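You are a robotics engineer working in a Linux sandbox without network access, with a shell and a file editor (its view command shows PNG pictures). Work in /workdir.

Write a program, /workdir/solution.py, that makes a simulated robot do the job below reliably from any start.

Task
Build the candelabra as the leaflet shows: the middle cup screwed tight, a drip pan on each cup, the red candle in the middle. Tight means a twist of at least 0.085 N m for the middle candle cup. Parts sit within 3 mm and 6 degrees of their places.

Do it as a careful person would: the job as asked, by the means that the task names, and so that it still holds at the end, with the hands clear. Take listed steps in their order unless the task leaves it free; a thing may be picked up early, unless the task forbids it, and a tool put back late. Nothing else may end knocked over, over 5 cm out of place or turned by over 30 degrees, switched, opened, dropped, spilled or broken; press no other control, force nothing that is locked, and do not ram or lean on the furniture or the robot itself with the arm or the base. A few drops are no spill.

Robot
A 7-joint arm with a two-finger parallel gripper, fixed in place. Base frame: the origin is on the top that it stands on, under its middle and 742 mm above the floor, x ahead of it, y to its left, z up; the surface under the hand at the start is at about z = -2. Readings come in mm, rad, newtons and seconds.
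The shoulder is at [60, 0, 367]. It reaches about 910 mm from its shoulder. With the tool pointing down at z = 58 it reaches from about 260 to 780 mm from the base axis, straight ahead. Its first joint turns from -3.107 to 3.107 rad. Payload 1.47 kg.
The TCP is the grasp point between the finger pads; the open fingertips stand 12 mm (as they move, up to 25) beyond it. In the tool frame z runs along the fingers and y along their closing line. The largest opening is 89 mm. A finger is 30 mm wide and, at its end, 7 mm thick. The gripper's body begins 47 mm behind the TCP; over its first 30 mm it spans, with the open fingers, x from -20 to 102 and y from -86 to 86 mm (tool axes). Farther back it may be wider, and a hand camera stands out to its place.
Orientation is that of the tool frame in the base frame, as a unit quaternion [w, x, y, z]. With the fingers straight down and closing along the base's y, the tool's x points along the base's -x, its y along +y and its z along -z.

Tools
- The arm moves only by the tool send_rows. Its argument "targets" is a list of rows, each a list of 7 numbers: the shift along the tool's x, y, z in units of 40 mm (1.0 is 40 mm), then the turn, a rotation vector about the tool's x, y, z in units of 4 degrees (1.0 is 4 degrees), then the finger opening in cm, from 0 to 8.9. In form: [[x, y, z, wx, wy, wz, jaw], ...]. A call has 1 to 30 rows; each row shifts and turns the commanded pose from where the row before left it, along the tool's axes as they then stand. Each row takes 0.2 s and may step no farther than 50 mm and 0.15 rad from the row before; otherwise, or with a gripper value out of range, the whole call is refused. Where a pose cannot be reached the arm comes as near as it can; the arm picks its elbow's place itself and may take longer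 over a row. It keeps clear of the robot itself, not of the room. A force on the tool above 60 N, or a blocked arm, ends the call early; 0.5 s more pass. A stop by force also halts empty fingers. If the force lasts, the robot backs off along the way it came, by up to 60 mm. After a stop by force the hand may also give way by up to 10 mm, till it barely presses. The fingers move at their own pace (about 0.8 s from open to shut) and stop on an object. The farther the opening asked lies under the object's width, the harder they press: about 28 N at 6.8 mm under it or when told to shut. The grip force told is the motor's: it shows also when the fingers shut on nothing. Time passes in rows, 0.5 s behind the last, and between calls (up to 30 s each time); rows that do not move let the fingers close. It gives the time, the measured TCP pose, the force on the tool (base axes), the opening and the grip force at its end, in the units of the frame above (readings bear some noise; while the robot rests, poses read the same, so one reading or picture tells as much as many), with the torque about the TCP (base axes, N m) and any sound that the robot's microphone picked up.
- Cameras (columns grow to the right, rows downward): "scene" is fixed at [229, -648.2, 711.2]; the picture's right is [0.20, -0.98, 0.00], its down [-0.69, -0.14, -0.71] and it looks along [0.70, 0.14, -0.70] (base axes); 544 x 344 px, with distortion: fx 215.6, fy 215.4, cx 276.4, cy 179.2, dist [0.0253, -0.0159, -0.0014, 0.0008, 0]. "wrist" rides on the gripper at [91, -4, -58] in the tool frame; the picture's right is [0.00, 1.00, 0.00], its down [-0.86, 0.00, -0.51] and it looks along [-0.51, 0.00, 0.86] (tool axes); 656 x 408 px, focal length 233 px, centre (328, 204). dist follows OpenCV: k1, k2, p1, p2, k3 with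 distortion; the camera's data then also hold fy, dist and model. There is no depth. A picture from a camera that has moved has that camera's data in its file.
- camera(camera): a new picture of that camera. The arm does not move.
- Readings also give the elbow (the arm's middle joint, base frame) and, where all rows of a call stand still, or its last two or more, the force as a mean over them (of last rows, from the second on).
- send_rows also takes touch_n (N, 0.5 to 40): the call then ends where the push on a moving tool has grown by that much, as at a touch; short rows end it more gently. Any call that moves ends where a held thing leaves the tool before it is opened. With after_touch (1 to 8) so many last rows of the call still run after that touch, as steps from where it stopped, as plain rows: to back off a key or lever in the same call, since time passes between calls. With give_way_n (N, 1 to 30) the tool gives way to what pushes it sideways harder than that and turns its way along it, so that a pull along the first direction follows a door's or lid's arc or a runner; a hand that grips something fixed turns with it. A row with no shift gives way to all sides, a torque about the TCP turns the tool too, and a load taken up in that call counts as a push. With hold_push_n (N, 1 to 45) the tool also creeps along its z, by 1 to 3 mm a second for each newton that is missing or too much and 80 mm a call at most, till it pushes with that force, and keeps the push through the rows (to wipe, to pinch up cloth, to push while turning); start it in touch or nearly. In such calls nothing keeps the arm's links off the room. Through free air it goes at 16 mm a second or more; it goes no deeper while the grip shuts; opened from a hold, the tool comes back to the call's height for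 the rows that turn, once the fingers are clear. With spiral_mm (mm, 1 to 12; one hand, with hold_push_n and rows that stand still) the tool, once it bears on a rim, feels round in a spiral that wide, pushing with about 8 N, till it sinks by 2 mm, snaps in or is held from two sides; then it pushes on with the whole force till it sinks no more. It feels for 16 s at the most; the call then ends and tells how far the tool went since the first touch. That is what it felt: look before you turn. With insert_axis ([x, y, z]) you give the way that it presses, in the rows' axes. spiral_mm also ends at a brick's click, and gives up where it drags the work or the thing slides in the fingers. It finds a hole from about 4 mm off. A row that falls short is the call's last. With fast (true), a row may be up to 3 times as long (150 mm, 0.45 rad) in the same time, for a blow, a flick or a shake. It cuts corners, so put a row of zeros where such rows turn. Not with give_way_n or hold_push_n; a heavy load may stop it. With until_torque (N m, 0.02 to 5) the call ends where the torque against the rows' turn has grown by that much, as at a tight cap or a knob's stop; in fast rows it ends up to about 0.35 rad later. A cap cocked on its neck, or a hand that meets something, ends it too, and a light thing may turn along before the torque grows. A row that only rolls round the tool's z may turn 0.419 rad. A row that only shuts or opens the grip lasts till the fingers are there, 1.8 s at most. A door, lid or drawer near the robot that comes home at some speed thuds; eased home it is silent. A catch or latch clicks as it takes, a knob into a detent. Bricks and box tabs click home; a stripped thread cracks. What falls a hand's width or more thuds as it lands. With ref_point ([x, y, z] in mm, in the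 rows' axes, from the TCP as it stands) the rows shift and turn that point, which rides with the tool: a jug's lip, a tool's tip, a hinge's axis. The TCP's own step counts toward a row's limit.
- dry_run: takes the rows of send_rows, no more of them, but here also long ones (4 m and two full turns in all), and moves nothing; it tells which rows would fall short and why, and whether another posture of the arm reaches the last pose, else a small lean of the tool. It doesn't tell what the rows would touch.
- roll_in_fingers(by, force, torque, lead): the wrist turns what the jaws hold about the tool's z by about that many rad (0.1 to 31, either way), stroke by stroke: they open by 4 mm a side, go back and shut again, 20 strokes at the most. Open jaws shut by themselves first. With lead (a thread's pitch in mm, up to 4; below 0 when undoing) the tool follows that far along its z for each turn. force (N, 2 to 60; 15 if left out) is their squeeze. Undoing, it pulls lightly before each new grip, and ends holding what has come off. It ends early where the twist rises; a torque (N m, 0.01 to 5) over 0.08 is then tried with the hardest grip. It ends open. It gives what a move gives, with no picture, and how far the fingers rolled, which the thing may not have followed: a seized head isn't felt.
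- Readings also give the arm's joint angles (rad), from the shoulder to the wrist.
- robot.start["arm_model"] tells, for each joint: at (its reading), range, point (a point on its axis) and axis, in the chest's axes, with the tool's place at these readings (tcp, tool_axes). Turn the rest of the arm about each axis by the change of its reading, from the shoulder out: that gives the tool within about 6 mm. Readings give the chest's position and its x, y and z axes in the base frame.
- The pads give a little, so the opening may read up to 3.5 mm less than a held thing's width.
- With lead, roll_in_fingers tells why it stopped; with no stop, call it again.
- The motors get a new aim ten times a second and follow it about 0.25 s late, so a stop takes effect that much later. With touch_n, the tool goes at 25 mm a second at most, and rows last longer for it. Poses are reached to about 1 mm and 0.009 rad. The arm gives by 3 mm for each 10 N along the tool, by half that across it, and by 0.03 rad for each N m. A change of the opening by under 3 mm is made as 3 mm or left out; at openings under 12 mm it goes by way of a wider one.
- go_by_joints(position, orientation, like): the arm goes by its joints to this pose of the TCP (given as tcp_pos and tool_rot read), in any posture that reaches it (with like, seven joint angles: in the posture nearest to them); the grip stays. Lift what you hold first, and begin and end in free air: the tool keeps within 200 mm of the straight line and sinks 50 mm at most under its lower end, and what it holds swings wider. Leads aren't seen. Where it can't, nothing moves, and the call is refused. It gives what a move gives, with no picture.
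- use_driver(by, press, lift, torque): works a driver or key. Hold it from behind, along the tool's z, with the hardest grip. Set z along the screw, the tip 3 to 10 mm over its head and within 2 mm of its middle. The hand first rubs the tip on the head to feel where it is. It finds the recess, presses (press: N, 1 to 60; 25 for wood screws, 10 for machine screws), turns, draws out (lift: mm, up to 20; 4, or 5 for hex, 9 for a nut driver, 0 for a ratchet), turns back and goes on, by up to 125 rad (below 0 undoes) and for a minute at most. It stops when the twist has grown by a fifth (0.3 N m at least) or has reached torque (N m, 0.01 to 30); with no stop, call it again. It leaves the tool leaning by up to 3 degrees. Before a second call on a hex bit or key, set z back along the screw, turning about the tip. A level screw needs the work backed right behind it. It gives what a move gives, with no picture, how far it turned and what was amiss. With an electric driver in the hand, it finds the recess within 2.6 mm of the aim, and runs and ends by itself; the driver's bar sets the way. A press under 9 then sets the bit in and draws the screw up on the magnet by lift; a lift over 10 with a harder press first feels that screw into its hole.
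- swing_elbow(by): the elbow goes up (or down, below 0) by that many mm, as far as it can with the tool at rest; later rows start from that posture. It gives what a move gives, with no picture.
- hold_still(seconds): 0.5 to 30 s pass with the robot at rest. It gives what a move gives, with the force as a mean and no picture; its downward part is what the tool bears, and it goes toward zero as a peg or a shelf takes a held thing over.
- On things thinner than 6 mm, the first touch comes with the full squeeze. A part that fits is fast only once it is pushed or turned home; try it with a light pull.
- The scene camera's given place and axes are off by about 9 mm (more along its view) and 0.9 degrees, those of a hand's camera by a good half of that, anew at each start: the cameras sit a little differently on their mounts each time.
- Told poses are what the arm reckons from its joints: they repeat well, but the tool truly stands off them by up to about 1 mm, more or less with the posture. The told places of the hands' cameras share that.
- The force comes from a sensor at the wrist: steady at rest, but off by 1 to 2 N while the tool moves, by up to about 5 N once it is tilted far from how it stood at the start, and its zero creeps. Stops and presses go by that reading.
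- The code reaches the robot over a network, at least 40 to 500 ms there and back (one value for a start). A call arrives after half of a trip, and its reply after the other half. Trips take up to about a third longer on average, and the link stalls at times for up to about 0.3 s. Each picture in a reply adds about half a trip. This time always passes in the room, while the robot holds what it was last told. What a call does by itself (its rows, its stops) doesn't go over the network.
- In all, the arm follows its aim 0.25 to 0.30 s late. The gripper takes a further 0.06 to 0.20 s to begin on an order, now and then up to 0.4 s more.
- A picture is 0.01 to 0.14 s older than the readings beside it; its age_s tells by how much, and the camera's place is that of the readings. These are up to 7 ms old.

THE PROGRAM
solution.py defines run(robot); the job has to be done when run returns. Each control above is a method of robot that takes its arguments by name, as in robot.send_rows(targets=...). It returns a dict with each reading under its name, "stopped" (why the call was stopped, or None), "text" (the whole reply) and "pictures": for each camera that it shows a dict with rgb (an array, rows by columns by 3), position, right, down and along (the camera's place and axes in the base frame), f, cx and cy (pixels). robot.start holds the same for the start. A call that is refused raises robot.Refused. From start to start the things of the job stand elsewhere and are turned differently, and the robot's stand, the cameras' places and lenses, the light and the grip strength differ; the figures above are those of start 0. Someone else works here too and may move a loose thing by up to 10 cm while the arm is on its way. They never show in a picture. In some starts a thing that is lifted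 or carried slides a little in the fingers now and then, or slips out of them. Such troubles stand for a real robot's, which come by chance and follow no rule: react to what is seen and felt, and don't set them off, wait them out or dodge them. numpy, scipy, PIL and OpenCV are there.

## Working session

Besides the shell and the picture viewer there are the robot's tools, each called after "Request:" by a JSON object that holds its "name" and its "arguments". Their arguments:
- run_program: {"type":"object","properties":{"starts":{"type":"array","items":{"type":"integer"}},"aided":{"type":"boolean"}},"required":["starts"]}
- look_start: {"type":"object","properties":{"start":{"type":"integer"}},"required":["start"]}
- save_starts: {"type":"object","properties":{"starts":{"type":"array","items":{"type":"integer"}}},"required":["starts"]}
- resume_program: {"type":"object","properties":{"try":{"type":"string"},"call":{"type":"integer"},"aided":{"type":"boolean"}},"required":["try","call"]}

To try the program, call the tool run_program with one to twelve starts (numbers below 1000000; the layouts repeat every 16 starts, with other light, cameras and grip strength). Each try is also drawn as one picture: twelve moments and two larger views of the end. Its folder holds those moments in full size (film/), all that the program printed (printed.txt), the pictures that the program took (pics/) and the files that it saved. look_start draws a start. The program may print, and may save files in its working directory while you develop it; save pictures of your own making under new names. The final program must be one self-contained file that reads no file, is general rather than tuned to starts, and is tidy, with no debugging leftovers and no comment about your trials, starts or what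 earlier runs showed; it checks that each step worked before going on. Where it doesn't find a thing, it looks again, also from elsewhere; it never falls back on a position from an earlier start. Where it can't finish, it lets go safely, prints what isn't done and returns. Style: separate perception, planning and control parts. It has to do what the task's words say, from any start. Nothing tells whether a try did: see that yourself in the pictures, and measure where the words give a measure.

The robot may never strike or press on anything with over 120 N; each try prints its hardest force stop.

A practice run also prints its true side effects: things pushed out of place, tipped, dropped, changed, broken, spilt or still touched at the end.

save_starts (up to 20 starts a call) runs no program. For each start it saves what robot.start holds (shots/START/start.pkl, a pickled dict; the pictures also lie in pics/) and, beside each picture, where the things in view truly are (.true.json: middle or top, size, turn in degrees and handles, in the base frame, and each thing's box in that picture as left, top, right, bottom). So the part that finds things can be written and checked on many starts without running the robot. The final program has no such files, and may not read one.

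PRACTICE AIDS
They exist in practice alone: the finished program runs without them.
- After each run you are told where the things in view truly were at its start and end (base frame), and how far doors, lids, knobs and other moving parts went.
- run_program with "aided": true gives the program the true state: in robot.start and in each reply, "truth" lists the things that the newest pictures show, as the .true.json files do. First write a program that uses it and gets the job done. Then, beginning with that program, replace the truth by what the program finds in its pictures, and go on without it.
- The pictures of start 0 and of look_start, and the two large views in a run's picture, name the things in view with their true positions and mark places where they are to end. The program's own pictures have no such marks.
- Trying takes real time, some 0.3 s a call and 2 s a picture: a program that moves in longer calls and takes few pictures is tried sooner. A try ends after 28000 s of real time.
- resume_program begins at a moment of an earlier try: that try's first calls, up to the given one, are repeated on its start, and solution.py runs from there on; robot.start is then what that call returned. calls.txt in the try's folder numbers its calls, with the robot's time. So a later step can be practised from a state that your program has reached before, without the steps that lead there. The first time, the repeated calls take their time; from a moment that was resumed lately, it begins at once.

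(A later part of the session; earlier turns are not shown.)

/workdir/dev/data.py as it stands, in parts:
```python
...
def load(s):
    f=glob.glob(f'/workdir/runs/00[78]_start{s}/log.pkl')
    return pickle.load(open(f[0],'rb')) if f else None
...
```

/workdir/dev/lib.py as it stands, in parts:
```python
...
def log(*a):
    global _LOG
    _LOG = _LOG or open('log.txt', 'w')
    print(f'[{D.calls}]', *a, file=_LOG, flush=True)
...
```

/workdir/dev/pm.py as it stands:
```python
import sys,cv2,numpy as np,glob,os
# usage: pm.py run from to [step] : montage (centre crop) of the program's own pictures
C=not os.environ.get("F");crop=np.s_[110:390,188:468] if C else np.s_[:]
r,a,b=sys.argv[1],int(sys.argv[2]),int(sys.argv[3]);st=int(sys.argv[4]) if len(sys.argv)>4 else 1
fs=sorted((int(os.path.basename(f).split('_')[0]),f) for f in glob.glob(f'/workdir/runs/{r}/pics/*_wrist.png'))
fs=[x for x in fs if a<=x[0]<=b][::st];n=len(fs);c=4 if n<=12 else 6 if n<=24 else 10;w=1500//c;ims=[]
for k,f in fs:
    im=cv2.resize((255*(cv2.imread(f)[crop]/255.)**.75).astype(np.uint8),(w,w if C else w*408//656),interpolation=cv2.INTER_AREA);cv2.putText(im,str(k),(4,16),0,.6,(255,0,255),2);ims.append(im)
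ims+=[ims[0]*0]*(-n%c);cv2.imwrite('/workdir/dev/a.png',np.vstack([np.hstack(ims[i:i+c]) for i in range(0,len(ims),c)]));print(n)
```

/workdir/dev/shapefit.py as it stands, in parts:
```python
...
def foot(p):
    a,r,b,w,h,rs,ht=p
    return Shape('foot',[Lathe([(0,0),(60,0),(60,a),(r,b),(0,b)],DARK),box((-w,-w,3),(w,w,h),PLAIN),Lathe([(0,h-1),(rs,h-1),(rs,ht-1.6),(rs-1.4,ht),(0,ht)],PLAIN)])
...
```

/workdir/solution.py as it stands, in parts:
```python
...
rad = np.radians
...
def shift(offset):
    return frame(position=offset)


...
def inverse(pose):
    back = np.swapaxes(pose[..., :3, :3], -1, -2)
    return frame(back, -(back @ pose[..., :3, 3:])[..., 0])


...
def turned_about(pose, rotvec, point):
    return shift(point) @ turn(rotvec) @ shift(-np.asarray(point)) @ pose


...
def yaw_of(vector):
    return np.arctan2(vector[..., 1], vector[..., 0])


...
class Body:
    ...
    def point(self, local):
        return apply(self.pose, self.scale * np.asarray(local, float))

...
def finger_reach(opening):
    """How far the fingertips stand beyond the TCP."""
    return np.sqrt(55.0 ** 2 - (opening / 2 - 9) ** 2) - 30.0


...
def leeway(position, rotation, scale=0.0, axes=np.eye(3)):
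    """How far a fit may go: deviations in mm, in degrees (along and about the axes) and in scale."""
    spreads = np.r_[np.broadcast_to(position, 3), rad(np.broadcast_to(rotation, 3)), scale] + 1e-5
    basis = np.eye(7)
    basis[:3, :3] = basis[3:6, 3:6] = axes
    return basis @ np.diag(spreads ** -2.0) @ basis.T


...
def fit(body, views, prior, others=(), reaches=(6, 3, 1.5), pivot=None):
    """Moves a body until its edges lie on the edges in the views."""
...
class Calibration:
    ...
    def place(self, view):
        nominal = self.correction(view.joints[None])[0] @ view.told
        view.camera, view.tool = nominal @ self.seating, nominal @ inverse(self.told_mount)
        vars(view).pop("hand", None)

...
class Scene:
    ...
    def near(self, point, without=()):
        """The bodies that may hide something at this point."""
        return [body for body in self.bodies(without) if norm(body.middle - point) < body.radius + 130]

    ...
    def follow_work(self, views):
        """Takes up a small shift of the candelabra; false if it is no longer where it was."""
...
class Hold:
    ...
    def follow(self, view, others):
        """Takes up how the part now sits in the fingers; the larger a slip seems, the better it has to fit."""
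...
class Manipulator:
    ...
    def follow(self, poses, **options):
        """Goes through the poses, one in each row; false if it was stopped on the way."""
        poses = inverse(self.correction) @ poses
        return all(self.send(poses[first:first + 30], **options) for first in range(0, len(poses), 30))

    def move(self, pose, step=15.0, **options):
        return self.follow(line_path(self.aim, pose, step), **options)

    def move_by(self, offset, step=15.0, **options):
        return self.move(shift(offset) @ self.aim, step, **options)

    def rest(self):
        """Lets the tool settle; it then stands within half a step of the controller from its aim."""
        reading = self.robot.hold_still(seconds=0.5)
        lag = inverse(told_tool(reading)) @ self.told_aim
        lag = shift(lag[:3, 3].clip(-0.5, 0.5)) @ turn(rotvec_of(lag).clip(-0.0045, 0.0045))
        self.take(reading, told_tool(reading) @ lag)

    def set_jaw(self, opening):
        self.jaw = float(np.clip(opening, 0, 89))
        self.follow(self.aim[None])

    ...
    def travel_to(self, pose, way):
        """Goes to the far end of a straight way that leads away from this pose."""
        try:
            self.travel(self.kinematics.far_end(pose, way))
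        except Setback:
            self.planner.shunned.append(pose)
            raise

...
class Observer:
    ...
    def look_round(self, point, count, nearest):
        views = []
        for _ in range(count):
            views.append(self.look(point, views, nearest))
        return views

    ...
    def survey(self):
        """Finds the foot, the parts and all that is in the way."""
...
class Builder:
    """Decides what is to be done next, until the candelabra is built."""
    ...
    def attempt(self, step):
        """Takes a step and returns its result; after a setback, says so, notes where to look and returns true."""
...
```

```bash
cd /workdir && cat dev/build.sh && cat > dev/e12.py <<'E'


def run(robot):
    b = Builder(robot); b.observer.survey(); S, arm = b.scene, b.arm
    def report(tag):
        views = b.observer.look_round(S.foot.point(50 * Z), 4, 150)
        S.follow_work(views); out = [tag]
        for seat, part in S.mounted.items():
            p = fit(part, views, leeway(2, 4), S.near(part.middle, [part]), (4, 2, 1.5, 1.5))
            l = inverse(S.foot.pose) @ p.pose
            out.append(f"{seat.name} tilt {np.degrees(np.arccos(min(l[2,2],1))):.1f} to {np.degrees(yaw_of(l[:3,2])):.0f} at {(l[:3,3]-S.foot.scale*seat.place[:3,3]).round(1)}")
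        T = robot.camera(camera="wrist").get("truth")
        T = T if isinstance(T, list) else T.get("things", T)
        out += [str([(t["name"][-6:], t["tilt"], t["yaw"], t["centre"][2]) for t in T if t["name"][-4:] in ("foot", "lumn", " hub")])]
        print(*out, round(np.degrees(yaw_of(S.foot.pose[:3, 0]))))
    def work(n, force, twist, width, z, nudge=(0, 0, 0)):
        tool = shift(S.foot.point(z * Z) + (finger_reach(width * S.foot.scale) - 9) * Z) @ tools[n]
        arm.set_jaw(width * S.foot.scale + 16); arm.travel_to(tool, 110 * Z)
        assert arm.move(tool, 4, touch_n=4)
        arm.set_jaw(width * S.foot.scale - 9)
        arm.move_by(-8 * Z, 0.5, touch_n=force); print("force", arm.force)
        arm.set_jaw(width * S.foot.scale + 16); arm.move_by(110 * Z, 10)
    tools = {}
    release = b.handler.release
    def spy(part, width, height):
        tools[len(S.mounted)] = arm.aim, width, height, part
        release(part, width, height)
    b.handler.release = spy
    def again(n, force, twist):
        tool, width, height, part = tools[n]
        tool = shift(1.0 * Z) @ tool
        arm.set_jaw(width + 16); arm.travel_to(tool, height * Z)
        assert arm.move(tool, 4, touch_n=4)
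        arm.set_jaw(width - 9)
        arm.move_by(-8 * Z, 0.5, touch_n=force); arm.rest(); print("force", arm.force, (arm.tool - tool)[:3, 3].round(1))
        if twist:
            arm.follow(np.array([turned_about(arm.aim, rad(a) * Z, S.foot.position) for a in np.linspace(0, twist, 10)]))
        release(part, width, height)
    for n in (0, 1):
        while len(S.mounted) <= n: b.attempt(b.advance)
        report("placed")
        again(n, 18, 0); report("pressed")
        again(n, 10, 15 if n == 0 else 2); report("twisted")
E
dev/build.sh solution.py dev/e12.py; python3 - <<'E'
import pickle
L=pickle.load(open('/workdir/runs/007_start1/log.pkl','rb'));t=L[0][2]['truth'];print(type(t),str(t)[:300])
E
```

```text
#!/bin/bash
# usage: build.sh out [extra files]
out=$1; shift
cd /workdir; python3 - "$out" src/*.py "$@" <<'P'
import sys
open(sys.argv[1],'w').write('\n\n'.join(open(f).read() for f in sys.argv[2:]).replace('"""\n\n\nimport','"""\nimport'))
P
<class 'list'> [{'name': 'candelabra foot', 'centre': [508.0, -61.0, 59.0], 'size': [116.0, 116.0, 129.0], 'yaw': 134.0, 'tilt': 0, 'foot_top_z': [-6.0, 123.0]}, {'name': 'wooden column', 'centre': [368.0, 47.0, 14.0], 'size': [33.0, 33.0, 40.0], 'yaw': 4.0, 'tilt': 0, 'foot_top_z': [-6.0, 34.0]}, {'name': 'brass 
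```

Request:
{"name": "run_program", "arguments": {"starts": [78,56], "aided": true}}

```text
start 78: the program ran to its end; ended at 756 s after 368 calls; force stops 0; side effects: none; picture: runs/044_start78/film.png
truly, at the start (base frame, mm): candelabra foot middle [523.0, -1.0, 73.0], turned -137.0 degrees; wooden column middle [727.0, 102.0, 22.0], turned -41.0 degrees; brass hub middle [643.0, 139.0, 15.0], turned 160.0 degrees; candle arm middle [829.0, -108.0, 33.0], turned 74.0 degrees; candle arm middle [635.0, -273.0, 33.0], turned -44.0 degrees; candle arm middle [467.0, 231.0, 33.0], turned 146.0 degrees; candle arm middle [578.0, -76.0, 10.0], turned 23.0 degrees; flanged wooden collar middle [420.0, -56.0, 15.0], turned -127.0 degrees; drip pan middle [383.0, 154.0, 7.0], turned -46.0 degrees; green candle middle [273.0, 124.0, 64.0], turned 173.0 degrees; drip pan middle [394.0, 303.0, 7.0], turned 137.0 degrees; green candle middle [234.0, 156.0, 64.0], turned 8.0 degrees; drip pan middle [259.0, 379.0, 7.0], turned 108.0 degrees; green candle middle [196.0, 187.0, 64.0], turned 25.0 degrees; drip pan middle [235.0, 50.0, 7.0], turned 65.0 degrees; green candle middle [350.0, 62.0, 64.0], turned 53.0 degrees
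truly, at the end (base frame, mm): candelabra foot middle [523.0, -1.0, 73.0], turned -138.0 degrees; wooden column middle [524.0, -1.0, 39.0], turned 97.0 degrees; brass hub middle [523.0, -1.0, 78.0], turned 43.0 degrees; candle arm middle [829.0, -108.0, 33.0], turned 74.0 degrees; candle arm middle [467.0, 231.0, 33.0], turned 146.0 degrees; candle arm middle [578.0, -76.0, 10.0], turned 23.0 degrees; flanged wooden collar middle [420.0, -56.0, 15.0], turned -127.0 degrees; drip pan middle [383.0, 154.0, 7.0], turned -46.0 degrees; green candle middle [273.0, 124.0, 64.0], turned 173.0 degrees; drip pan middle [394.0, 303.0, 7.0], turned 137.0 degrees; green candle middle [234.0, 156.0, 64.0], turned 8.0 degrees; drip pan middle [259.0, 379.0, 7.0], turned 108.0 degrees; green candle middle [196.0, 187.0, 64.0], turned 25.0 degrees; drip pan middle [235.0, 50.0, 7.0], turned 65.0 degrees; green candle middle [350.0, 62.0, 64.0], turned 53.0 degrees; drip pan middle [274.0, 229.0, 7.0], turned 179.0 degrees
placed column tilt 1.8 to 49 at [-0.3 -0.7 -0.3] [('a foot', 0, -137.0, 73.0), ('column', 2, 82.0, 39.0), ('ss hub', 0, 160.0, 15.0)] 41
force [0.  0.9 0.1] [ 0.8 -1.6 -1.3]
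pressed column tilt 1.7 to 48 at [-0.8 -0.4 -0.2] [('a foot', 0, -137.0, 73.0), ('column', 2, 82.0, 39.0), ('ss hub', 0, 160.0, 15.0)] 41
force [0.1 0.4 0. ] [ 1.  -0.5 -1.5]
twisted column tilt 1.4 to 51 at [-0.1 -0.7 -0.1] [('a foot', 0, -138.0, 73.0), ('column', 1, 95.0, 39.0), ('ss hub', 0, 160.0, 15.0)] 41
placed column tilt 1.2 to 52 at [-0.2 -0.7 -0.1] hub tilt 0.8 to 45 at [-0.3 -0.1 -0. ] [('a foot', 0, -138.0, 73.0), ('column', 1, 96.0, 39.0), ('ss hub', 1, 41.0, 78.0)] 41
force [-0.1 -0.2 -0.4] [ 0.4  1.  -0.9]
pressed column tilt 1.2 to 16 at [-0.3 -0.5 -0.3] hub tilt 1.2 to 55 at [-0.3 -0.2 -0.3] [('a foot', 0, -138.0, 73.0), ('column', 1, 96.0, 39.0), ('ss hub', 1, 41.0, 78.0)] 41
force [-0.1  0.   0.1] [ 0.3  0.1 -0.4]
twisted column tilt 0.7 to 50 at [-0.2 -0.8 -0.3] hub tilt 1.2 to 55 at [-0.4 -0.1 -0.4] [('a foot', 0, -138.0, 73.0), ('column', 1, 97.0, 39.0), ('ss hub', 1, 43.0, 78.0)] 43

start 56: the program ran to its end; ended at 687 s after 352 calls; force stops 0; side effects: none; picture: runs/044_start56/film.png
truly, at the start (base frame, mm): candelabra foot middle [539.0, -79.0, 68.0], turned 133.0 degrees; wooden column middle [576.0, -224.0, 18.0], turned 126.0 degrees; brass hub middle [450.0, -231.0, 11.0], turned 125.0 degrees; candle arm middle [806.0, -59.0, 29.0], turned 147.0 degrees; candle arm middle [789.0, -319.0, 29.0], turned 29.0 degrees; candle arm middle [664.0, -161.0, 29.0], turned -133.0 degrees; candle arm middle [585.0, -332.0, 29.0], turned -53.0 degrees; flanged wooden collar middle [573.0, 66.0, 12.0], turned -146.0 degrees; drip pan middle [452.0, 5.0, 4.0], turned -46.0 degrees; green candle middle [328.0, -32.0, 59.0], turned -80.0 degrees; drip pan middle [494.0, 65.0, 4.0], turned 96.0 degrees; green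 candle middle [285.0, -11.0, 59.0], turned 88.0 degrees; drip pan middle [327.0, 212.0, 4.0], turned -7.0 degrees; green candle middle [372.0, -53.0, 59.0], turned -48.0 degrees; drip pan middle [647.0, -16.0, 4.0], turned 3.0 degrees; green candle middle [415.0, -74.0, 59.0], turned -144.0 degrees
truly, at the end (base frame, mm): candelabra foot middle [539.0, -79.0, 68.0], turned 133.0 degrees; wooden column middle [539.0, -79.0, 35.0], turned -77.0 degrees; brass hub middle [539.0, -79.0, 73.0], turned 134.0 degrees; candle arm middle [806.0, -59.0, 29.0], turned 147.0 degrees; candle arm middle [789.0, -319.0, 29.0], turned 29.0 degrees; candle arm middle [664.0, -161.0, 29.0], turned -133.0 degrees; candle arm middle [585.0, -332.0, 29.0], turned -53.0 degrees; flanged wooden collar middle [573.0, 66.0, 12.0], turned -146.0 degrees; drip pan middle [452.0, 5.0, 4.0], turned -46.0 degrees; green candle middle [328.0, -32.0, 59.0], turned -80.0 degrees; drip pan middle [494.0, 65.0, 4.0], turned 96.0 degrees; green candle middle [285.0, -11.0, 59.0], turned 88.0 degrees; drip pan middle [327.0, 212.0, 4.0], turned -7.0 degrees; green candle middle [372.0, -53.0, 59.0], turned -48.0 degrees; drip pan middle [647.0, -16.0, 4.0], turned 3.0 degrees; green candle middle [415.0, -74.0, 59.0], turned -144.0 degrees
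placed column tilt 1.7 to -59 at [-0.5  0.5 -0.2] [('a foot', 0, 133.0, 68.0), ('column', 2, -92.0, 35.0), ('ss hub', 0, 125.0, 11.0)] 43
force [-0.6 -0.4  0.6] [-0.9  1.1 -1.7]
pressed column tilt 2.0 to -54 at [-0.5  0.7 -0.4] [('a foot', 0, 133.0, 68.0), ('column', 2, -92.0, 35.0), ('ss hub', 0, 125.0, 11.0)] 43
force [-0.7 -0.4  0.9] [ 0.2 -0.9  1.9]
twisted column tilt 1.4 to -63 at [-0.5  0.3 -0.1] [('a foot', 0, 133.0, 68.0), ('column', 1, -77.0, 35.0), ('ss hub', 0, 125.0, 11.0)] 43
Trying again: the hub was moved.
placed column tilt 1.8 to -50 at [-0.8  0.2  0. ] hub tilt 1.4 to -53 at [-0.1  0.3 -0.2] [('a foot', 0, 133.0, 68.0), ('column', 1, -77.0, 35.0), ('ss hub', 1, 133.0, 73.0)] 44
force [-6.  -1.6 17.8] [ 0.5  0.8 -0.4]
pressed column tilt 1.2 to -35 at [-0.7  0.   0.3] hub tilt 1.4 to -47 at [-0.3  0.3 -0.1] [('a foot', 0, 133.0, 68.0), ('column', 1, -77.0, 35.0), ('ss hub', 1, 133.0, 73.0)] 43
force [-1.3 -0.7  1.9] [0.2 0.4 0.5]
twisted column tilt 1.6 to -35 at [-0.7  0.1  0.1] hub tilt 1.3 to -47 at [-0.2  0.2 -0.1] [('a foot', 0, 133.0, 68.0), ('column', 1, -77.0, 35.0), ('ss hub', 1, 134.0, 73.0)] 44
```

```bash
cd /workdir && cp dev/final_041.py solution.py && md5sum solution.py
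```

```text
da38fc39835ab6da046bee59ea6cadf7  solution.py
```

Request:
{"name": "run_program", "arguments": {"starts": [87,88,89,90,91,92,93,94,95,96,97,98]}}

```text
start 87: the program ran to its end; ended at 2767 s after 1311 calls; force stops 0; side effects: none; picture: runs/045_start87/film.png
truly, at the start (base frame, mm): candelabra foot middle [389.0, 87.0, 61.0], turned -34.0 degrees; wooden column middle [568.0, -151.0, 14.0], turned 153.0 degrees; brass hub middle [545.0, -8.0, 7.0], turned -34.0 degrees; candle arm middle [349.0, -17.0, 24.0], turned 138.0 degrees; candle arm middle [367.0, -374.0, 24.0], turned -113.0 degrees; candle arm middle [187.0, -156.0, 24.0], turned -23.0 degrees; candle arm middle [291.0, -117.0, 33.0], turned -129.0 degrees; flanged wooden collar middle [589.0, -94.0, 7.0], turned -115.0 degrees; drip pan middle [684.0, 2.0, 0.0], turned 3.0 degrees; green candle middle [567.0, 246.0, 52.0], turned 150.0 degrees; drip pan middle [793.0, 183.0, 0.0], turned 13.0 degrees; green candle middle [608.0, 266.0, 52.0], turned -54.0 degrees; drip pan middle [762.0, 292.0, 0.0], turned -125.0 degrees; green candle middle [649.0, 286.0, 52.0], turned -45.0 degrees; drip pan middle [625.0, 144.0, 0.0], turned -162.0 degrees; green candle middle [485.0, 205.0, 52.0], turned -106.0 degrees
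truly, at the end (base frame, mm): candelabra foot middle [391.0, 88.0, 61.0], turned -50.0 degrees; wooden column middle [391.0, 88.0, 29.0], turned -150.0 degrees; brass hub middle [391.0, 88.0, 65.0], turned -140.0 degrees; candle arm middle [351.0, 133.0, 80.0], turned 130.0 degrees; candle arm middle [429.0, 42.0, 83.0], turned -50.0 degrees; candle arm middle [436.0, 127.0, 83.0], turned 40.0 degrees; candle arm middle [344.0, 49.0, 80.0], turned -140.0 degrees; flanged wooden collar middle [390.0, 87.0, 102.0], turned -155.0 degrees; drip pan middle [450.0, 17.0, 115.0], turned -38.0 degrees; green candle middle [449.0, 16.0, 149.0], turned 131.0 degrees; drip pan middle [319.0, 27.0, 112.0], turned -125.0 degrees; green candle middle [327.0, 159.0, 145.0], turned -55.0 degrees; drip pan middle [330.0, 158.0, 112.0], turned 13.0 degrees; green candle middle [317.0, 27.0, 145.0], turned -1.0 degrees; drip pan middle [391.0, 88.0, 156.0], turned -166.0 degrees; green candle middle [459.0, 149.0, 149.0], turned -109.0 degrees
Trying again: the drip pan was moved.
Trying again: the drip pan on the first arm does not sit in its place.
The candelabra is built, and each part was seen to sit in its place.

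start 88: the program ran to its end; ended at 2552 s after 1366 calls; force stops 0; side effects: none; picture: runs/045_start88/film.png
truly, at the start (base frame, mm): candelabra foot middle [539.0, -79.0, 68.0], turned 133.0 degrees; wooden column middle [576.0, -224.0, 18.0], turned 126.0 degrees; brass hub middle [450.0, -231.0, 11.0], turned 125.0 degrees; candle arm middle [805.0, -59.0, 29.0], turned 147.0 degrees; candle arm middle [793.0, -317.0, 29.0], turned 29.0 degrees; candle arm middle [662.0, -164.0, 29.0], turned -133.0 degrees; candle arm middle [587.0, -335.0, 29.0], turned -53.0 degrees; flanged wooden collar middle [573.0, 66.0, 12.0], turned -146.0 degrees; drip pan middle [452.0, 5.0, 4.0], turned -46.0 degrees; green candle middle [328.0, -32.0, 59.0], turned -80.0 degrees; drip pan middle [494.0, 65.0, 4.0], turned 96.0 degrees; green candle middle [285.0, -11.0, 59.0], turned 88.0 degrees; drip pan middle [327.0, 212.0, 4.0], turned -7.0 degrees; green candle middle [372.0, -53.0, 59.0], turned -48.0 degrees; drip pan middle [647.0, -16.0, 4.0], turned 3.0 degrees; green candle middle [415.0, -74.0, 59.0], turned -144.0 degrees
truly, at the end (base frame, mm): candelabra foot middle [537.0, -77.0, 68.0], turned 121.0 degrees; wooden column middle [537.0, -77.0, 35.0], turned 2.0 degrees; brass hub middle [537.0, -77.0, 72.0], turned 31.0 degrees; candle arm middle [505.0, -22.0, 92.0], turned 121.0 degrees; candle arm middle [571.0, -131.0, 89.0], turned -59.0 degrees; candle arm middle [483.0, -110.0, 91.0], turned -149.0 degrees; candle arm middle [592.0, -44.0, 89.0], turned 31.0 degrees; flanged wooden collar middle [537.0, -77.0, 112.0], turned -152.0 degrees; drip pan middle [537.0, -77.0, 169.0], turned -105.0 degrees; green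 candle middle [455.0, -129.0, 161.0], turned -89.0 degrees; drip pan middle [488.0, 8.0, 126.0], turned 108.0 degrees; green candle middle [591.0, -163.0, 157.0], turned 63.0 degrees; drip pan middle [624.0, -26.0, 122.0], turned -45.0 degrees; green candle middle [489.0, 7.0, 161.0], turned -36.0 degrees; drip pan middle [589.0, -162.0, 122.0], turned 66.0 degrees; green candle middle [625.0, -26.0, 157.0], turned -104.0 degrees
The candelabra is built, and each part was seen to sit in its place.

start 89: the program ran to its end; ended at 2145 s after 1209 calls; force stops 0; side effects: none; picture: runs/045_start89/film.png
truly, at the start (base frame, mm): candelabra foot middle [461.0, 29.0, 57.0], turned 135.0 degrees; wooden column middle [586.0, -40.0, 13.0], turned 14.0 degrees; brass hub middle [653.0, 129.0, 6.0], turned -68.0 degrees; candle arm middle [767.0, 35.0, 22.0], turned 177.0 degrees; candle arm middle [761.0, -143.0, 2.0], turned 94.0 degrees; candle arm middle [598.0, -235.0, 22.0], turned -34.0 degrees; candle arm middle [431.0, -115.0, 22.0], turned 179.0 degrees; flanged wooden collar middle [703.0, 62.0, 7.0], turned 37.0 degrees; drip pan middle [415.0, 256.0, 0.0], turned -18.0 degrees; green candle middle [242.0, 146.0, 49.0], turned 55.0 degrees; drip pan middle [379.0, 309.0, 0.0], turned 158.0 degrees; green candle middle [205.0, 168.0, 49.0], turned -38.0 degrees; drip pan middle [288.0, 357.0, 0.0], turned -80.0 degrees; green candle middle [168.0, 191.0, 49.0], turned 13.0 degrees; drip pan middle [393.0, 181.0, 0.0], turned -113.0 degrees; green candle middle [279.0, 123.0, 49.0], turned -42.0 degrees
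truly, at the end (base frame, mm): candelabra foot middle [460.0, 29.0, 57.0], turned 132.0 degrees; wooden column middle [460.0, 28.0, 27.0], turned 135.0 degrees; brass hub middle [460.0, 29.0, 61.0], turned -48.0 degrees; candle arm middle [422.0, 71.0, 78.0], turned 132.0 degrees; candle arm middle [418.0, -9.0, 78.0], turned -138.0 degrees; candle arm middle [498.0, -14.0, 76.0], turned -48.0 degrees; candle arm middle [502.0, 66.0, 76.0], turned 42.0 degrees; flanged wooden collar middle [460.0, 28.0, 96.0], turned 29.0 degrees; drip pan middle [403.0, 94.0, 109.0], turned -42.0 degrees; green candle middle [396.0, -30.0, 140.0], turned -1.0 degrees; drip pan middle [395.0, -31.0, 108.0], turned 110.0 degrees; green candle middle [403.0, 94.0, 140.0], turned -1.0 degrees; drip pan middle [520.0, -37.0, 105.0], turned -154.0 degrees; green candle middle [521.0, -38.0, 136.0], turned -36.0 degrees; drip pan middle [460.0, 29.0, 147.0], turned -84.0 degrees; green candle middle [528.0, 87.0, 137.0], turned 166.0 degrees
Trying again: the arm has turned in the fingers.
The candelabra is built, and each part was seen to sit in its place.

start 90: the program ran to its end; ended at 2624 s after 1181 calls; force stops 0; side effects: none; picture: runs/045_start90/film.png
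truly, at the start (base frame, mm): candelabra foot middle [473.0, 346.0, 62.0], turned -158.0 degrees; wooden column middle [478.0, 219.0, 14.0], turned 153.0 degrees; brass hub middle [310.0, 408.0, 7.0], turned 62.0 degrees; candle arm middle [668.0, 525.0, 2.0], turned -74.0 degrees; candle arm middle [735.0, 187.0, 24.0], turned -164.0 degrees; candle arm middle [576.0, 501.0, 24.0], turned -33.0 degrees; candle arm middle [611.0, 203.0, 24.0], turned 158.0 degrees; flanged wooden collar middle [359.0, 516.0, 7.0], turned 8.0 degrees; drip pan middle [243.0, 500.0, 0.0], turned -2.0 degrees; green candle middle [152.0, 278.0, 53.0], turned 169.0 degrees; drip pan middle [216.0, 398.0, 0.0], turned -150.0 degrees; green candle middle [106.0, 274.0, 53.0], turned 116.0 degrees; drip pan middle [56.0, 449.0, 0.0], turned -28.0 degrees; green candle middle [59.0, 270.0, 53.0], turned 113.0 degrees; drip pan middle [398.0, 220.0, 0.0], turned -35.0 degrees; green candle middle [246.0, 287.0, 53.0], turned 67.0 degrees
truly, at the end (base frame, mm): candelabra foot middle [472.0, 348.0, 62.0], turned -175.0 degrees; wooden column middle [472.0, 348.0, 30.0], turned 44.0 degrees; brass hub middle [472.0, 348.0, 66.0], turned 5.0 degrees; candle arm middle [534.0, 354.0, 82.0], turned 5.0 degrees; candle arm middle [411.0, 343.0, 85.0], turned -175.0 degrees; candle arm middle [478.0, 287.0, 85.0], turned -85.0 degrees; candle arm middle [467.0, 410.0, 82.0], turned 95.0 degrees; flanged wooden collar middle [472.0, 348.0, 105.0], turned 15.0 degrees; drip pan middle [568.0, 358.0, 114.0], turned -39.0 degrees; green candle middle [569.0, 359.0, 148.0], turned -2.0 degrees; drip pan middle [464.0, 444.0, 114.0], turned -169.0 degrees; green candle middle [465.0, 445.0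, 148.0], turned -19.0 degrees; drip pan middle [482.0, 254.0, 118.0], turned -83.0 degrees; green candle middle [378.0, 341.0, 152.0], turned 74.0 degrees; drip pan middle [472.0, 348.0, 159.0], turned 28.0 degrees; green candle middle [483.0, 254.0, 152.0], turned 46.0 degrees
The candelabra is built, and each part was seen to sit in its place.

start 91: the program ran to its end; ended at 2881 s after 1322 calls; force stops 0; side effects: none; picture: runs/045_start91/film.png
truly, at the start (base frame, mm): candelabra foot middle [455.0, -108.0, 68.0], turned -135.0 degrees; wooden column middle [624.0, -30.0, 20.0], turned 140.0 degrees; brass hub middle [558.0, 27.0, 14.0], turned 150.0 degrees; candle arm middle [717.0, -231.0, 33.0], turned 178.0 degrees; candle arm middle [824.0, -213.0, 30.0], turned 121.0 degrees; candle arm middle [681.0, -374.0, 30.0], turned -174.0 degrees; candle arm middle [540.0, -372.0, 30.0], turned 95.0 degrees; flanged wooden collar middle [499.0, -297.0, 14.0], turned 161.0 degrees; drip pan middle [413.0, 52.0, 7.0], turned -5.0 degrees; green candle middle [292.0, 25.0, 59.0], turned 105.0 degrees; drip pan middle [454.0, 219.0, 7.0], turned 124.0 degrees; green candle middle [236.0, 97.0, 59.0], turned 180.0 degrees; drip pan middle [389.0, 270.0, 7.0], turned -79.0 degrees; green candle middle [208.0, 133.0, 59.0], turned -37.0 degrees; drip pan middle [450.0, 136.0, 7.0], turned 20.0 degrees; green candle middle [319.0, -11.0, 59.0], turned -118.0 degrees
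truly, at the end (base frame, mm): candelabra foot middle [456.0, -105.0, 68.0], turned -149.0 degrees; wooden column middle [457.0, -105.0, 36.0], turned -9.0 degrees; brass hub middle [456.0, -105.0, 71.0], turned 31.0 degrees; candle arm middle [508.0, -74.0, 87.0], turned 31.0 degrees; candle arm middle [487.0, -156.0, 89.0], turned -59.0 degrees; candle arm middle [405.0, -135.0, 89.0], turned -149.0 degrees; candle arm middle [426.0, -53.0, 87.0], turned 121.0 degrees; flanged wooden collar middle [456.0, -105.0, 109.0], turned 179.0 degrees; drip pan middle [457.0, -106.0, 162.0], turned -45.0 degrees; green candle middle [409.0, -23.0, 151.0], turned 70.0 degrees; drip pan middle [537.0, -57.0, 118.0], turned 96.0 degrees; green candle middle [505.0, -183.0, 155.0], turned -159.0 degrees; drip pan middle [410.0, -25.0, 118.0], turned -118.0 degrees; green candle middle [537.0, -55.0, 151.0], turned -78.0 degrees; drip pan middle [377.0, -152.0, 122.0], turned -28.0 degrees; green candle middle [377.0, -150.0, 155.0], turned -175.0 degrees
Trying again: the drip pan left the fingers.
Trying again: the drip pan on the second arm does not sit in its place.
Trying again: a part is not where it was.
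The candelabra is built, and each part was seen to sit in its place.

start 92: the program ran to its end; ended at 2339 s after 1223 calls; force stops 0; side effects: none; picture: runs/045_start92/film.png
truly, at the start (base frame, mm): candelabra foot middle [558.0, -4.0, 66.0], turned -127.0 degrees; wooden column middle [407.0, -6.0, 20.0], turned 53.0 degrees; brass hub middle [649.0, 41.0, 13.0], turned -76.0 degrees; candle arm middle [874.0, -68.0, 30.0], turned -34.0 degrees; candle arm middle [881.0, -166.0, 30.0], turned 47.0 degrees; candle arm middle [591.0, -345.0, 30.0], turned 161.0 degrees; candle arm middle [754.0, -298.0, 9.0], turned 17.0 degrees; flanged wooden collar middle [557.0, -158.0, 14.0], turned 94.0 degrees; drip pan middle [491.0, 96.0, 6.0], turned -20.0 degrees; green candle middle [280.0, 137.0, 57.0], turned -56.0 degrees; drip pan middle [423.0, 145.0, 6.0], turned 73.0 degrees; green candle middle [312.0, 106.0, 57.0], turned -7.0 degrees; drip pan middle [294.0, 306.0, 6.0], turned 52.0 degrees; green candle middle [216.0, 200.0, 57.0], turned -180.0 degrees; drip pan middle [604.0, 148.0, 6.0], turned 76.0 degrees; green candle middle [344.0, 74.0, 57.0], turned -67.0 degrees
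truly, at the end (base frame, mm): candelabra foot middle [557.0, -5.0, 66.0], turned -136.0 degrees; wooden column middle [557.0, -5.0, 35.0], turned 64.0 degrees; brass hub middle [557.0, -5.0, 70.0], turned 134.0 degrees; candle arm middle [517.0, 38.0, 85.0], turned 134.0 degrees; candle arm middle [515.0, -45.0, 88.0], turned -136.0 degrees; candle arm middle [599.0, 37.0, 85.0], turned 44.0 degrees; candle arm middle [598.0, -47.0, 88.0], turned -46.0 degrees; flanged wooden collar middle [557.0, -5.0, 107.0], turned 95.0 degrees; drip pan middle [492.0, -67.0, 119.0], turned -48.0 degrees; green candle middle [493.0, 64.0, 148.0], turned -104.0 degrees; drip pan middle [621.0, -69.0, 119.0], turned 45.0 degrees; green candle middle [622.0, -68.0, 152.0], turned -165.0 degrees; drip pan middle [495.0, 62.0, 116.0], turned 13.0 degrees; green candle middle [623.0, 61.0, 148.0], turned 128.0 degrees; drip pan middle [557.0, -5.0, 159.0], turned 45.0 degrees; green candle middle [491.0, -66.0, 152.0], turned -66.0 degrees
The candelabra is built, and each part was seen to sit in its place.

start 93: the program ran to its end; ended at 2297 s after 1266 calls; force stops 0; side effects: none; picture: runs/045_start93/film.png
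truly, at the start (base frame, mm): candelabra foot middle [376.0, 361.0, 60.0], turned -178.0 degrees; wooden column middle [435.0, 487.0, 13.0], turned 125.0 degrees; brass hub middle [375.0, 530.0, 6.0], turned 133.0 degrees; candle arm middle [712.0, 273.0, 3.0], turned 175.0 degrees; candle arm middle [685.0, 214.0, 23.0], turned 31.0 degrees; candle arm middle [798.0, 358.0, 23.0], turned -126.0 degrees; candle arm middle [548.0, 315.0, 23.0], turned 72.0 degrees; flanged wooden collar middle [539.0, 411.0, 7.0], turned -167.0 degrees; drip pan middle [491.0, 505.0, -1.0], turned 66.0 degrees; green candle middle [193.0, 261.0, 51.0], turned 5.0 degrees; drip pan middle [286.0, 475.0, -1.0], turned -155.0 degrees; green candle middle [107.0, 291.0, 51.0], turned 75.0 degrees; drip pan middle [44.0, 501.0, -1.0], turned 66.0 degrees; green candle middle [64.0, 307.0, 51.0], turned 115.0 degrees; drip pan middle [246.0, 369.0, -1.0], turned 36.0 degrees; green candle middle [236.0, 246.0, 51.0], turned -20.0 degrees
truly, at the end (base frame, mm): candelabra foot middle [377.0, 361.0, 60.0], turned 177.0 degrees; wooden column middle [377.0, 361.0, 28.0], turned 131.0 degrees; brass hub middle [377.0, 361.0, 64.0], turned 87.0 degrees; candle arm middle [318.0, 365.0, 82.0], turned 177.0 degrees; candle arm middle [374.0, 302.0, 82.0], turned -93.0 degrees; candle arm middle [437.0, 358.0, 80.0], turned -3.0 degrees; candle arm middle [381.0, 422.0, 80.0], turned 87.0 degrees; flanged wooden collar middle [377.0, 361.0, 102.0], turned -151.0 degrees; drip pan middle [384.0, 455.0, 111.0], turned 73.0 degrees; green candle middle [286.0, 369.0, 148.0], turned -76.0 degrees; drip pan middle [377.0, 362.0, 155.0], turned -159.0 degrees; green candle middle [472.0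, 356.0, 144.0], turned 131.0 degrees; drip pan middle [470.0, 356.0, 111.0], turned 12.0 degrees; green candle middle [374.0, 270.0, 147.0], turned 68.0 degrees; drip pan middle [285.0, 368.0, 114.0], turned -4.0 degrees; green candle middle [385.0, 456.0, 144.0], turned -131.0 degrees
The candelabra is built, and each part was seen to sit in its place.

start 94: the program ran to its end; ended at 2543 s after 1231 calls; force stops 0; side effects: none; picture: runs/045_start94/film.png
truly, at the start (base frame, mm): candelabra foot middle [523.0, -1.0, 73.0], turned -137.0 degrees; wooden column middle [727.0, 102.0, 22.0], turned -41.0 degrees; brass hub middle [643.0, 139.0, 15.0], turned 160.0 degrees; candle arm middle [825.0, -121.0, 33.0], turned 74.0 degrees; candle arm middle [625.0, -264.0, 33.0], turned -44.0 degrees; candle arm middle [485.0, 219.0, 33.0], turned 146.0 degrees; candle arm middle [576.0, -96.0, 33.0], turned 83.0 degrees; flanged wooden collar middle [420.0, -56.0, 15.0], turned -127.0 degrees; drip pan middle [383.0, 154.0, 7.0], turned -46.0 degrees; green candle middle [273.0, 124.0, 64.0], turned 173.0 degrees; drip pan middle [394.0, 303.0, 7.0], turned 137.0 degrees; green candle middle [234.0, 156.0, 64.0], turned 8.0 degrees; drip pan middle [259.0, 379.0, 7.0], turned 108.0 degrees; green candle middle [196.0, 187.0, 64.0], turned 25.0 degrees; drip pan middle [235.0, 50.0, 7.0], turned 65.0 degrees; green candle middle [350.0, 62.0, 64.0], turned 53.0 degrees
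truly, at the end (base frame, mm): candelabra foot middle [526.0, 2.0, 73.0], turned -172.0 degrees; wooden column middle [526.0, 3.0, 39.0], turned 156.0 degrees; brass hub middle [526.0, 2.0, 78.0], turned 8.0 degrees; candle arm middle [535.0, -62.0, 97.0], turned -82.0 degrees; candle arm middle [591.0, 11.0, 94.0], turned 8.0 degrees; candle arm middle [462.0, -6.0, 97.0], turned -172.0 degrees; candle arm middle [518.0, 67.0, 94.0], turned 98.0 degrees; flanged wooden collar middle [526.0, 2.0, 118.0], turned -141.0 degrees; drip pan middle [527.0, 3.0, 176.0], turned -65.0 degrees; green candle middle [427.0, -9.0, 168.0], turned 161.0 degrees; drip pan middle [627.0, 17.0, 128.0], turned 72.0 degrees; green candle middle [628.0, 18.0, 164.0], turned -146.0 degrees; drip pan middle [514.0, 103.0, 128.0], turned 53.0 degrees; green candle middle [515.0, 105.0, 164.0], turned -6.0 degrees; drip pan middle [540.0, -96.0, 132.0], turned 117.0 degrees; green candle middle [541.0, -97.0, 168.0], turned -102.0 degrees
Trying again: the middle cup was moved.
The candelabra is built, and each part was seen to sit in its place.

start 95: the program ran to its end; ended at 2348 s after 1230 calls; force stops 0; side effects: none; picture: runs/045_start95/film.png
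truly, at the start (base frame, mm): candelabra foot middle [542.0, 10.0, 61.0], turned 121.0 degrees; wooden column middle [657.0, 110.0, 13.0], turned 164.0 degrees; brass hub middle [540.0, -131.0, 6.0], turned -103.0 degrees; candle arm middle [610.0, -80.0, 23.0], turned 138.0 degrees; candle arm middle [753.0, -234.0, 19.0], turned -80.0 degrees; candle arm middle [664.0, -247.0, 23.0], turned 112.0 degrees; candle arm middle [712.0, 11.0, 23.0], turned -84.0 degrees; flanged wooden collar middle [565.0, 128.0, 6.0], turned -23.0 degrees; drip pan middle [491.0, 148.0, -1.0], turned -137.0 degrees; green candle middle [276.0, 76.0, 51.0], turned -61.0 degrees; drip pan middle [425.0, 264.0, -1.0], turned 172.0 degrees; green candle middle [310.0, 45.0, 51.0], turned 33.0 degrees; drip pan middle [313.0, 277.0, -1.0], turned 65.0 degrees; green candle middle [208.0, 138.0, 51.0], turned 146.0 degrees; drip pan middle [372.0, 125.0, -1.0], turned -169.0 degrees; green candle middle [345.0, 14.0, 51.0], turned -58.0 degrees
truly, at the end (base frame, mm): candelabra foot middle [542.0, 8.0, 61.0], turned 110.0 degrees; wooden column middle [542.0, 8.0, 28.0], turned -95.0 degrees; brass hub middle [542.0, 8.0, 64.0], turned 20.0 degrees; candle arm middle [600.0, 28.0, 80.0], turned 20.0 degrees; candle arm middle [486.0, -13.0, 82.0], turned -160.0 degrees; candle arm middle [523.0, 65.0, 83.0], turned 110.0 degrees; candle arm middle [563.0, -49.0, 80.0], turned -70.0 degrees; flanged wooden collar middle [543.0, 8.0, 102.0], turned -48.0 degrees; drip pan middle [543.0, 8.0, 156.0], turned -153.0 degrees; green candle middle [513.0, 96.0, 149.0], turned -45.0 degrees; drip pan middle [456.0, -25.0, 115.0], turned 124.0 degrees; green candle middle [456.0, -25.0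, 149.0], turned 43.0 degrees; drip pan middle [513.0, 96.0, 115.0], turned 23.0 degrees; green candle middle [576.0, -83.0, 145.0], turned 167.0 degrees; drip pan middle [633.0, 39.0, 112.0], turned -171.0 degrees; green candle middle [634.0, 38.0, 145.0], turned 166.0 degrees
The candelabra is built, and each part was seen to sit in its place.

start 96: the program ran to its end; ended at 3784 s after 1513 calls; force stops 0; side effects: none; picture: runs/045_start96/film.png
truly, at the start (base frame, mm): candelabra foot middle [608.0, -259.0, 72.0], turned 98.0 degrees; wooden column middle [750.0, -273.0, 21.0], turned -53.0 degrees; brass hub middle [492.0, -137.0, 14.0], turned 52.0 degrees; candle arm middle [413.0, -545.0, 32.0], turned -28.0 degrees; candle arm middle [426.0, -264.0, 32.0], turned 136.0 degrees; candle arm middle [610.0, -513.0, 32.0], turned -119.0 degrees; candle arm middle [315.0, -329.0, 9.0], turned -27.0 degrees; flanged wooden collar middle [532.0, -56.0, 14.0], turned 117.0 degrees; drip pan middle [646.0, -373.0, 6.0], turned -23.0 degrees; green candle middle [692.0, 51.0, 63.0], turned 101.0 degrees; drip pan middle [827.0, -171.0, 6.0], turned 19.0 degrees; green candle middle [720.0, 92.0, 63.0], turned 177.0 degrees; drip pan middle [883.0, -49.0, 6.0], turned 131.0 degrees; green candle middle [748.0, 133.0, 63.0], turned -75.0 degrees; drip pan middle [710.0, -140.0, 6.0], turned 162.0 degrees; green candle middle [636.0, -31.0, 63.0], turned -93.0 degrees
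truly, at the end (base frame, mm): candelabra foot middle [654.0, -229.0, 72.0], turned 71.0 degrees; wooden column middle [654.0, -229.0, 38.0], turned -20.0 degrees; brass hub middle [654.0, -229.0, 76.0], turned -109.0 degrees; candle arm middle [593.0, -208.0, 96.0], turned 161.0 degrees; candle arm middle [716.0, -251.0, 94.0], turned -19.0 degrees; candle arm middle [633.0, -291.0, 94.0], turned -109.0 degrees; candle arm middle [676.0, -168.0, 96.0], turned 71.0 degrees; flanged wooden collar middle [654.0, -229.0, 117.0], turned 43.0 degrees; drip pan middle [688.0, -136.0, 131.0], turned 20.0 degrees; green candle middle [692.0, 51.0, 63.0], turned 101.0 degrees; drip pan middle [654.0, -229.0, 175.0], turned 118.0 degrees; green candle middle [720.0, 92.0, 63.0], turned 177.0 degrees; drip pan middle [883.0, -49.0, 6.0], turned 131.0 degrees; green candle middle [748.0, 133.0, 63.0], turned -75.0 degrees; drip pan middle [710.0, -140.0, 6.0], turned 162.0 degrees; green candle middle [636.0, -31.0, 63.0], turned -93.0 degrees
Trying again: the fingers missed the arm.
Trying again: there is no way to take the drip pan.
Trying again: there is no way to take the drip pan.
Trying again: there is no way to take the drip pan.
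Trying again: there is no way to take the drip pan.
Stopped: too many tries have failed. Not done: drip pan on the first arm, drip pan on the fourth arm, green candle on the first arm, green candle on the second arm, green candle on the third arm, green candle on the fourth arm, red candle on the middle cup.

start 97: the program ran to its end; ended at 2062 s after 1190 calls; force stops 0; side effects: none; picture: runs/045_start97/film.png
truly, at the start (base frame, mm): candelabra foot middle [508.0, -61.0, 59.0], turned 134.0 degrees; wooden column middle [368.0, 47.0, 14.0], turned 4.0 degrees; brass hub middle [595.0, 63.0, 8.0], turned 71.0 degrees; candle arm middle [680.0, -75.0, 24.0], turned -131.0 degrees; candle arm middle [496.0, -285.0, 24.0], turned -22.0 degrees; candle arm middle [711.0, -350.0, 24.0], turned -117.0 degrees; candle arm middle [584.0, -377.0, 24.0], turned -63.0 degrees; flanged wooden collar middle [831.0, -250.0, 8.0], turned 12.0 degrees; drip pan middle [527.0, 163.0, 1.0], turned -27.0 degrees; green candle middle [243.0, 114.0, 50.0], turned -51.0 degrees; drip pan middle [450.0, 217.0, 1.0], turned 161.0 degrees; green candle middle [269.0, 80.0, 50.0], turned 13.0 degrees; drip pan middle [395.0, 280.0, 1.0], turned 136.0 degrees; green candle middle [192.0, 183.0, 50.0], turned 76.0 degrees; drip pan middle [424.0, 79.0, 1.0], turned 67.0 degrees; green candle middle [294.0, 45.0, 50.0], turned -149.0 degrees
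truly, at the end (base frame, mm): candelabra foot middle [506.0, -62.0, 59.0], turned 82.0 degrees; wooden column middle [506.0, -63.0, 29.0], turned -74.0 degrees; brass hub middle [506.0, -62.0, 62.0], turned -8.0 degrees; candle arm middle [515.0, -7.0, 79.0], turned 82.0 degrees; candle arm middle [562.0, -71.0, 77.0], turned -8.0 degrees; candle arm middle [450.0, -55.0, 79.0], turned 172.0 degrees; flanged wooden collar middle [506.0, -63.0, 97.0], turned 67.0 degrees; drip pan middle [520.0, 23.0, 110.0], turned -40.0 degrees; green candle middle [494.0, -152.0, 137.0], turned -83.0 degrees; drip pan middle [420.0, -51.0, 110.0], turned 124.0 degrees; green candle middle [420.0, -52.0, 141.0], turned -1.0 degrees; drip pan middle [494.0, -151.0, 106.0], turned 58.0 degrees; green candle middle [595.0, -78.0, 137.0], turned -16.0 degrees; drip pan middle [506.0, -63.0, 148.0], turned 46.0 degrees; green candle middle [520.0, 23.0, 141.0], turned 70.0 degrees; drip pan middle [594.0, -77.0, 106.0], turned -24.0 degrees
Trying again: the hand met something.
The candelabra is built, and each part was seen to sit in its place.

start 98: the program ran to its end; ended at 1508 s after 683 calls; force stops 0; side effects: none; picture: runs/045_start98/film.png
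truly, at the start (base frame, mm): candelabra foot middle [325.0, -273.0, 61.0], turned 176.0 degrees; wooden column middle [506.0, -549.0, 17.0], turned 15.0 degrees; brass hub middle [520.0, -369.0, 10.0], turned -178.0 degrees; candle arm middle [213.0, -643.0, 23.0], turned 118.0 degrees; candle arm middle [320.0, -674.0, 26.0], turned -151.0 degrees; candle arm middle [521.0, -633.0, 6.0], turned 161.0 degrees; candle arm middle [242.0, -411.0, 26.0], turned 57.0 degrees; flanged wooden collar middle [458.0, -260.0, 11.0], turned 175.0 degrees; drip pan middle [523.0, -163.0, 4.0], turned -21.0 degrees; green candle middle [252.0, -96.0, 53.0], turned 178.0 degrees; drip pan middle [466.0, -46.0, 4.0], turned 121.0 degrees; green candle middle [251.0, 33.0, 53.0], turned -34.0 degrees; drip pan middle [483.0, 96.0, 4.0], turned -137.0 degrees; green candle middle [250.0, 76.0, 53.0], turned 45.0 degrees; drip pan middle [446.0, -182.0, 4.0], turned -102.0 degrees; green candle middle [252.0, -53.0, 53.0], turned -157.0 degrees
truly, at the end (base frame, mm): candelabra foot middle [324.0, -274.0, 61.0], turned 175.0 degrees; wooden column middle [324.0, -274.0, 31.0], turned 143.0 degrees; brass hub middle [324.0, -274.0, 65.0], turned 175.0 degrees; candle arm middle [213.0, -643.0, 23.0], turned 118.0 degrees; candle arm middle [320.0, -674.0, 26.0], turned -151.0 degrees; candle arm middle [521.0, -633.0, 6.0], turned 161.0 degrees; candle arm middle [516.0, -312.0, 26.0], turned -32.0 degrees; flanged wooden collar middle [460.0, -394.0, 11.0], turned 150.0 degrees; drip pan middle [523.0, -163.0, 4.0], turned -21.0 degrees; green candle middle [252.0, -96.0, 53.0], turned 178.0 degrees; drip pan middle [466.0, -46.0, 4.0], turned 121.0 degrees; green candle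 middle [251.0, 33.0, 53.0], turned -34.0 degrees; drip pan middle [483.0, 96.0, 4.0], turned -137.0 degrees; green candle middle [250.0, 76.0, 53.0], turned 45.0 degrees; drip pan middle [446.0, -182.0, 4.0], turned -102.0 degrees; green candle middle [252.0, -53.0, 53.0], turned -157.0 degrees
Trying again: the part did not come to bear on the table.
Stopped: too many tries have failed. Not done: first arm, second arm, third arm, fourth arm, collar, middle cup, drip pan on the first arm, drip pan on the second arm, drip pan on the third arm, drip pan on the fourth arm, drip pan on the middle cup, green candle on the first arm, green candle on the second arm, green candle on the third arm, green candle on the fourth arm, red candle on the middle cup.
```

```bash
cd /workdir; ls runs/045_start98/pics | grep png | wc -l; ls runs/045_start98/pics | grep png | sort -n | tail -1; F=1 python3 dev/pm.py 045_start98 200 2000 1
```

```text
161
734_wrist.png
117
```

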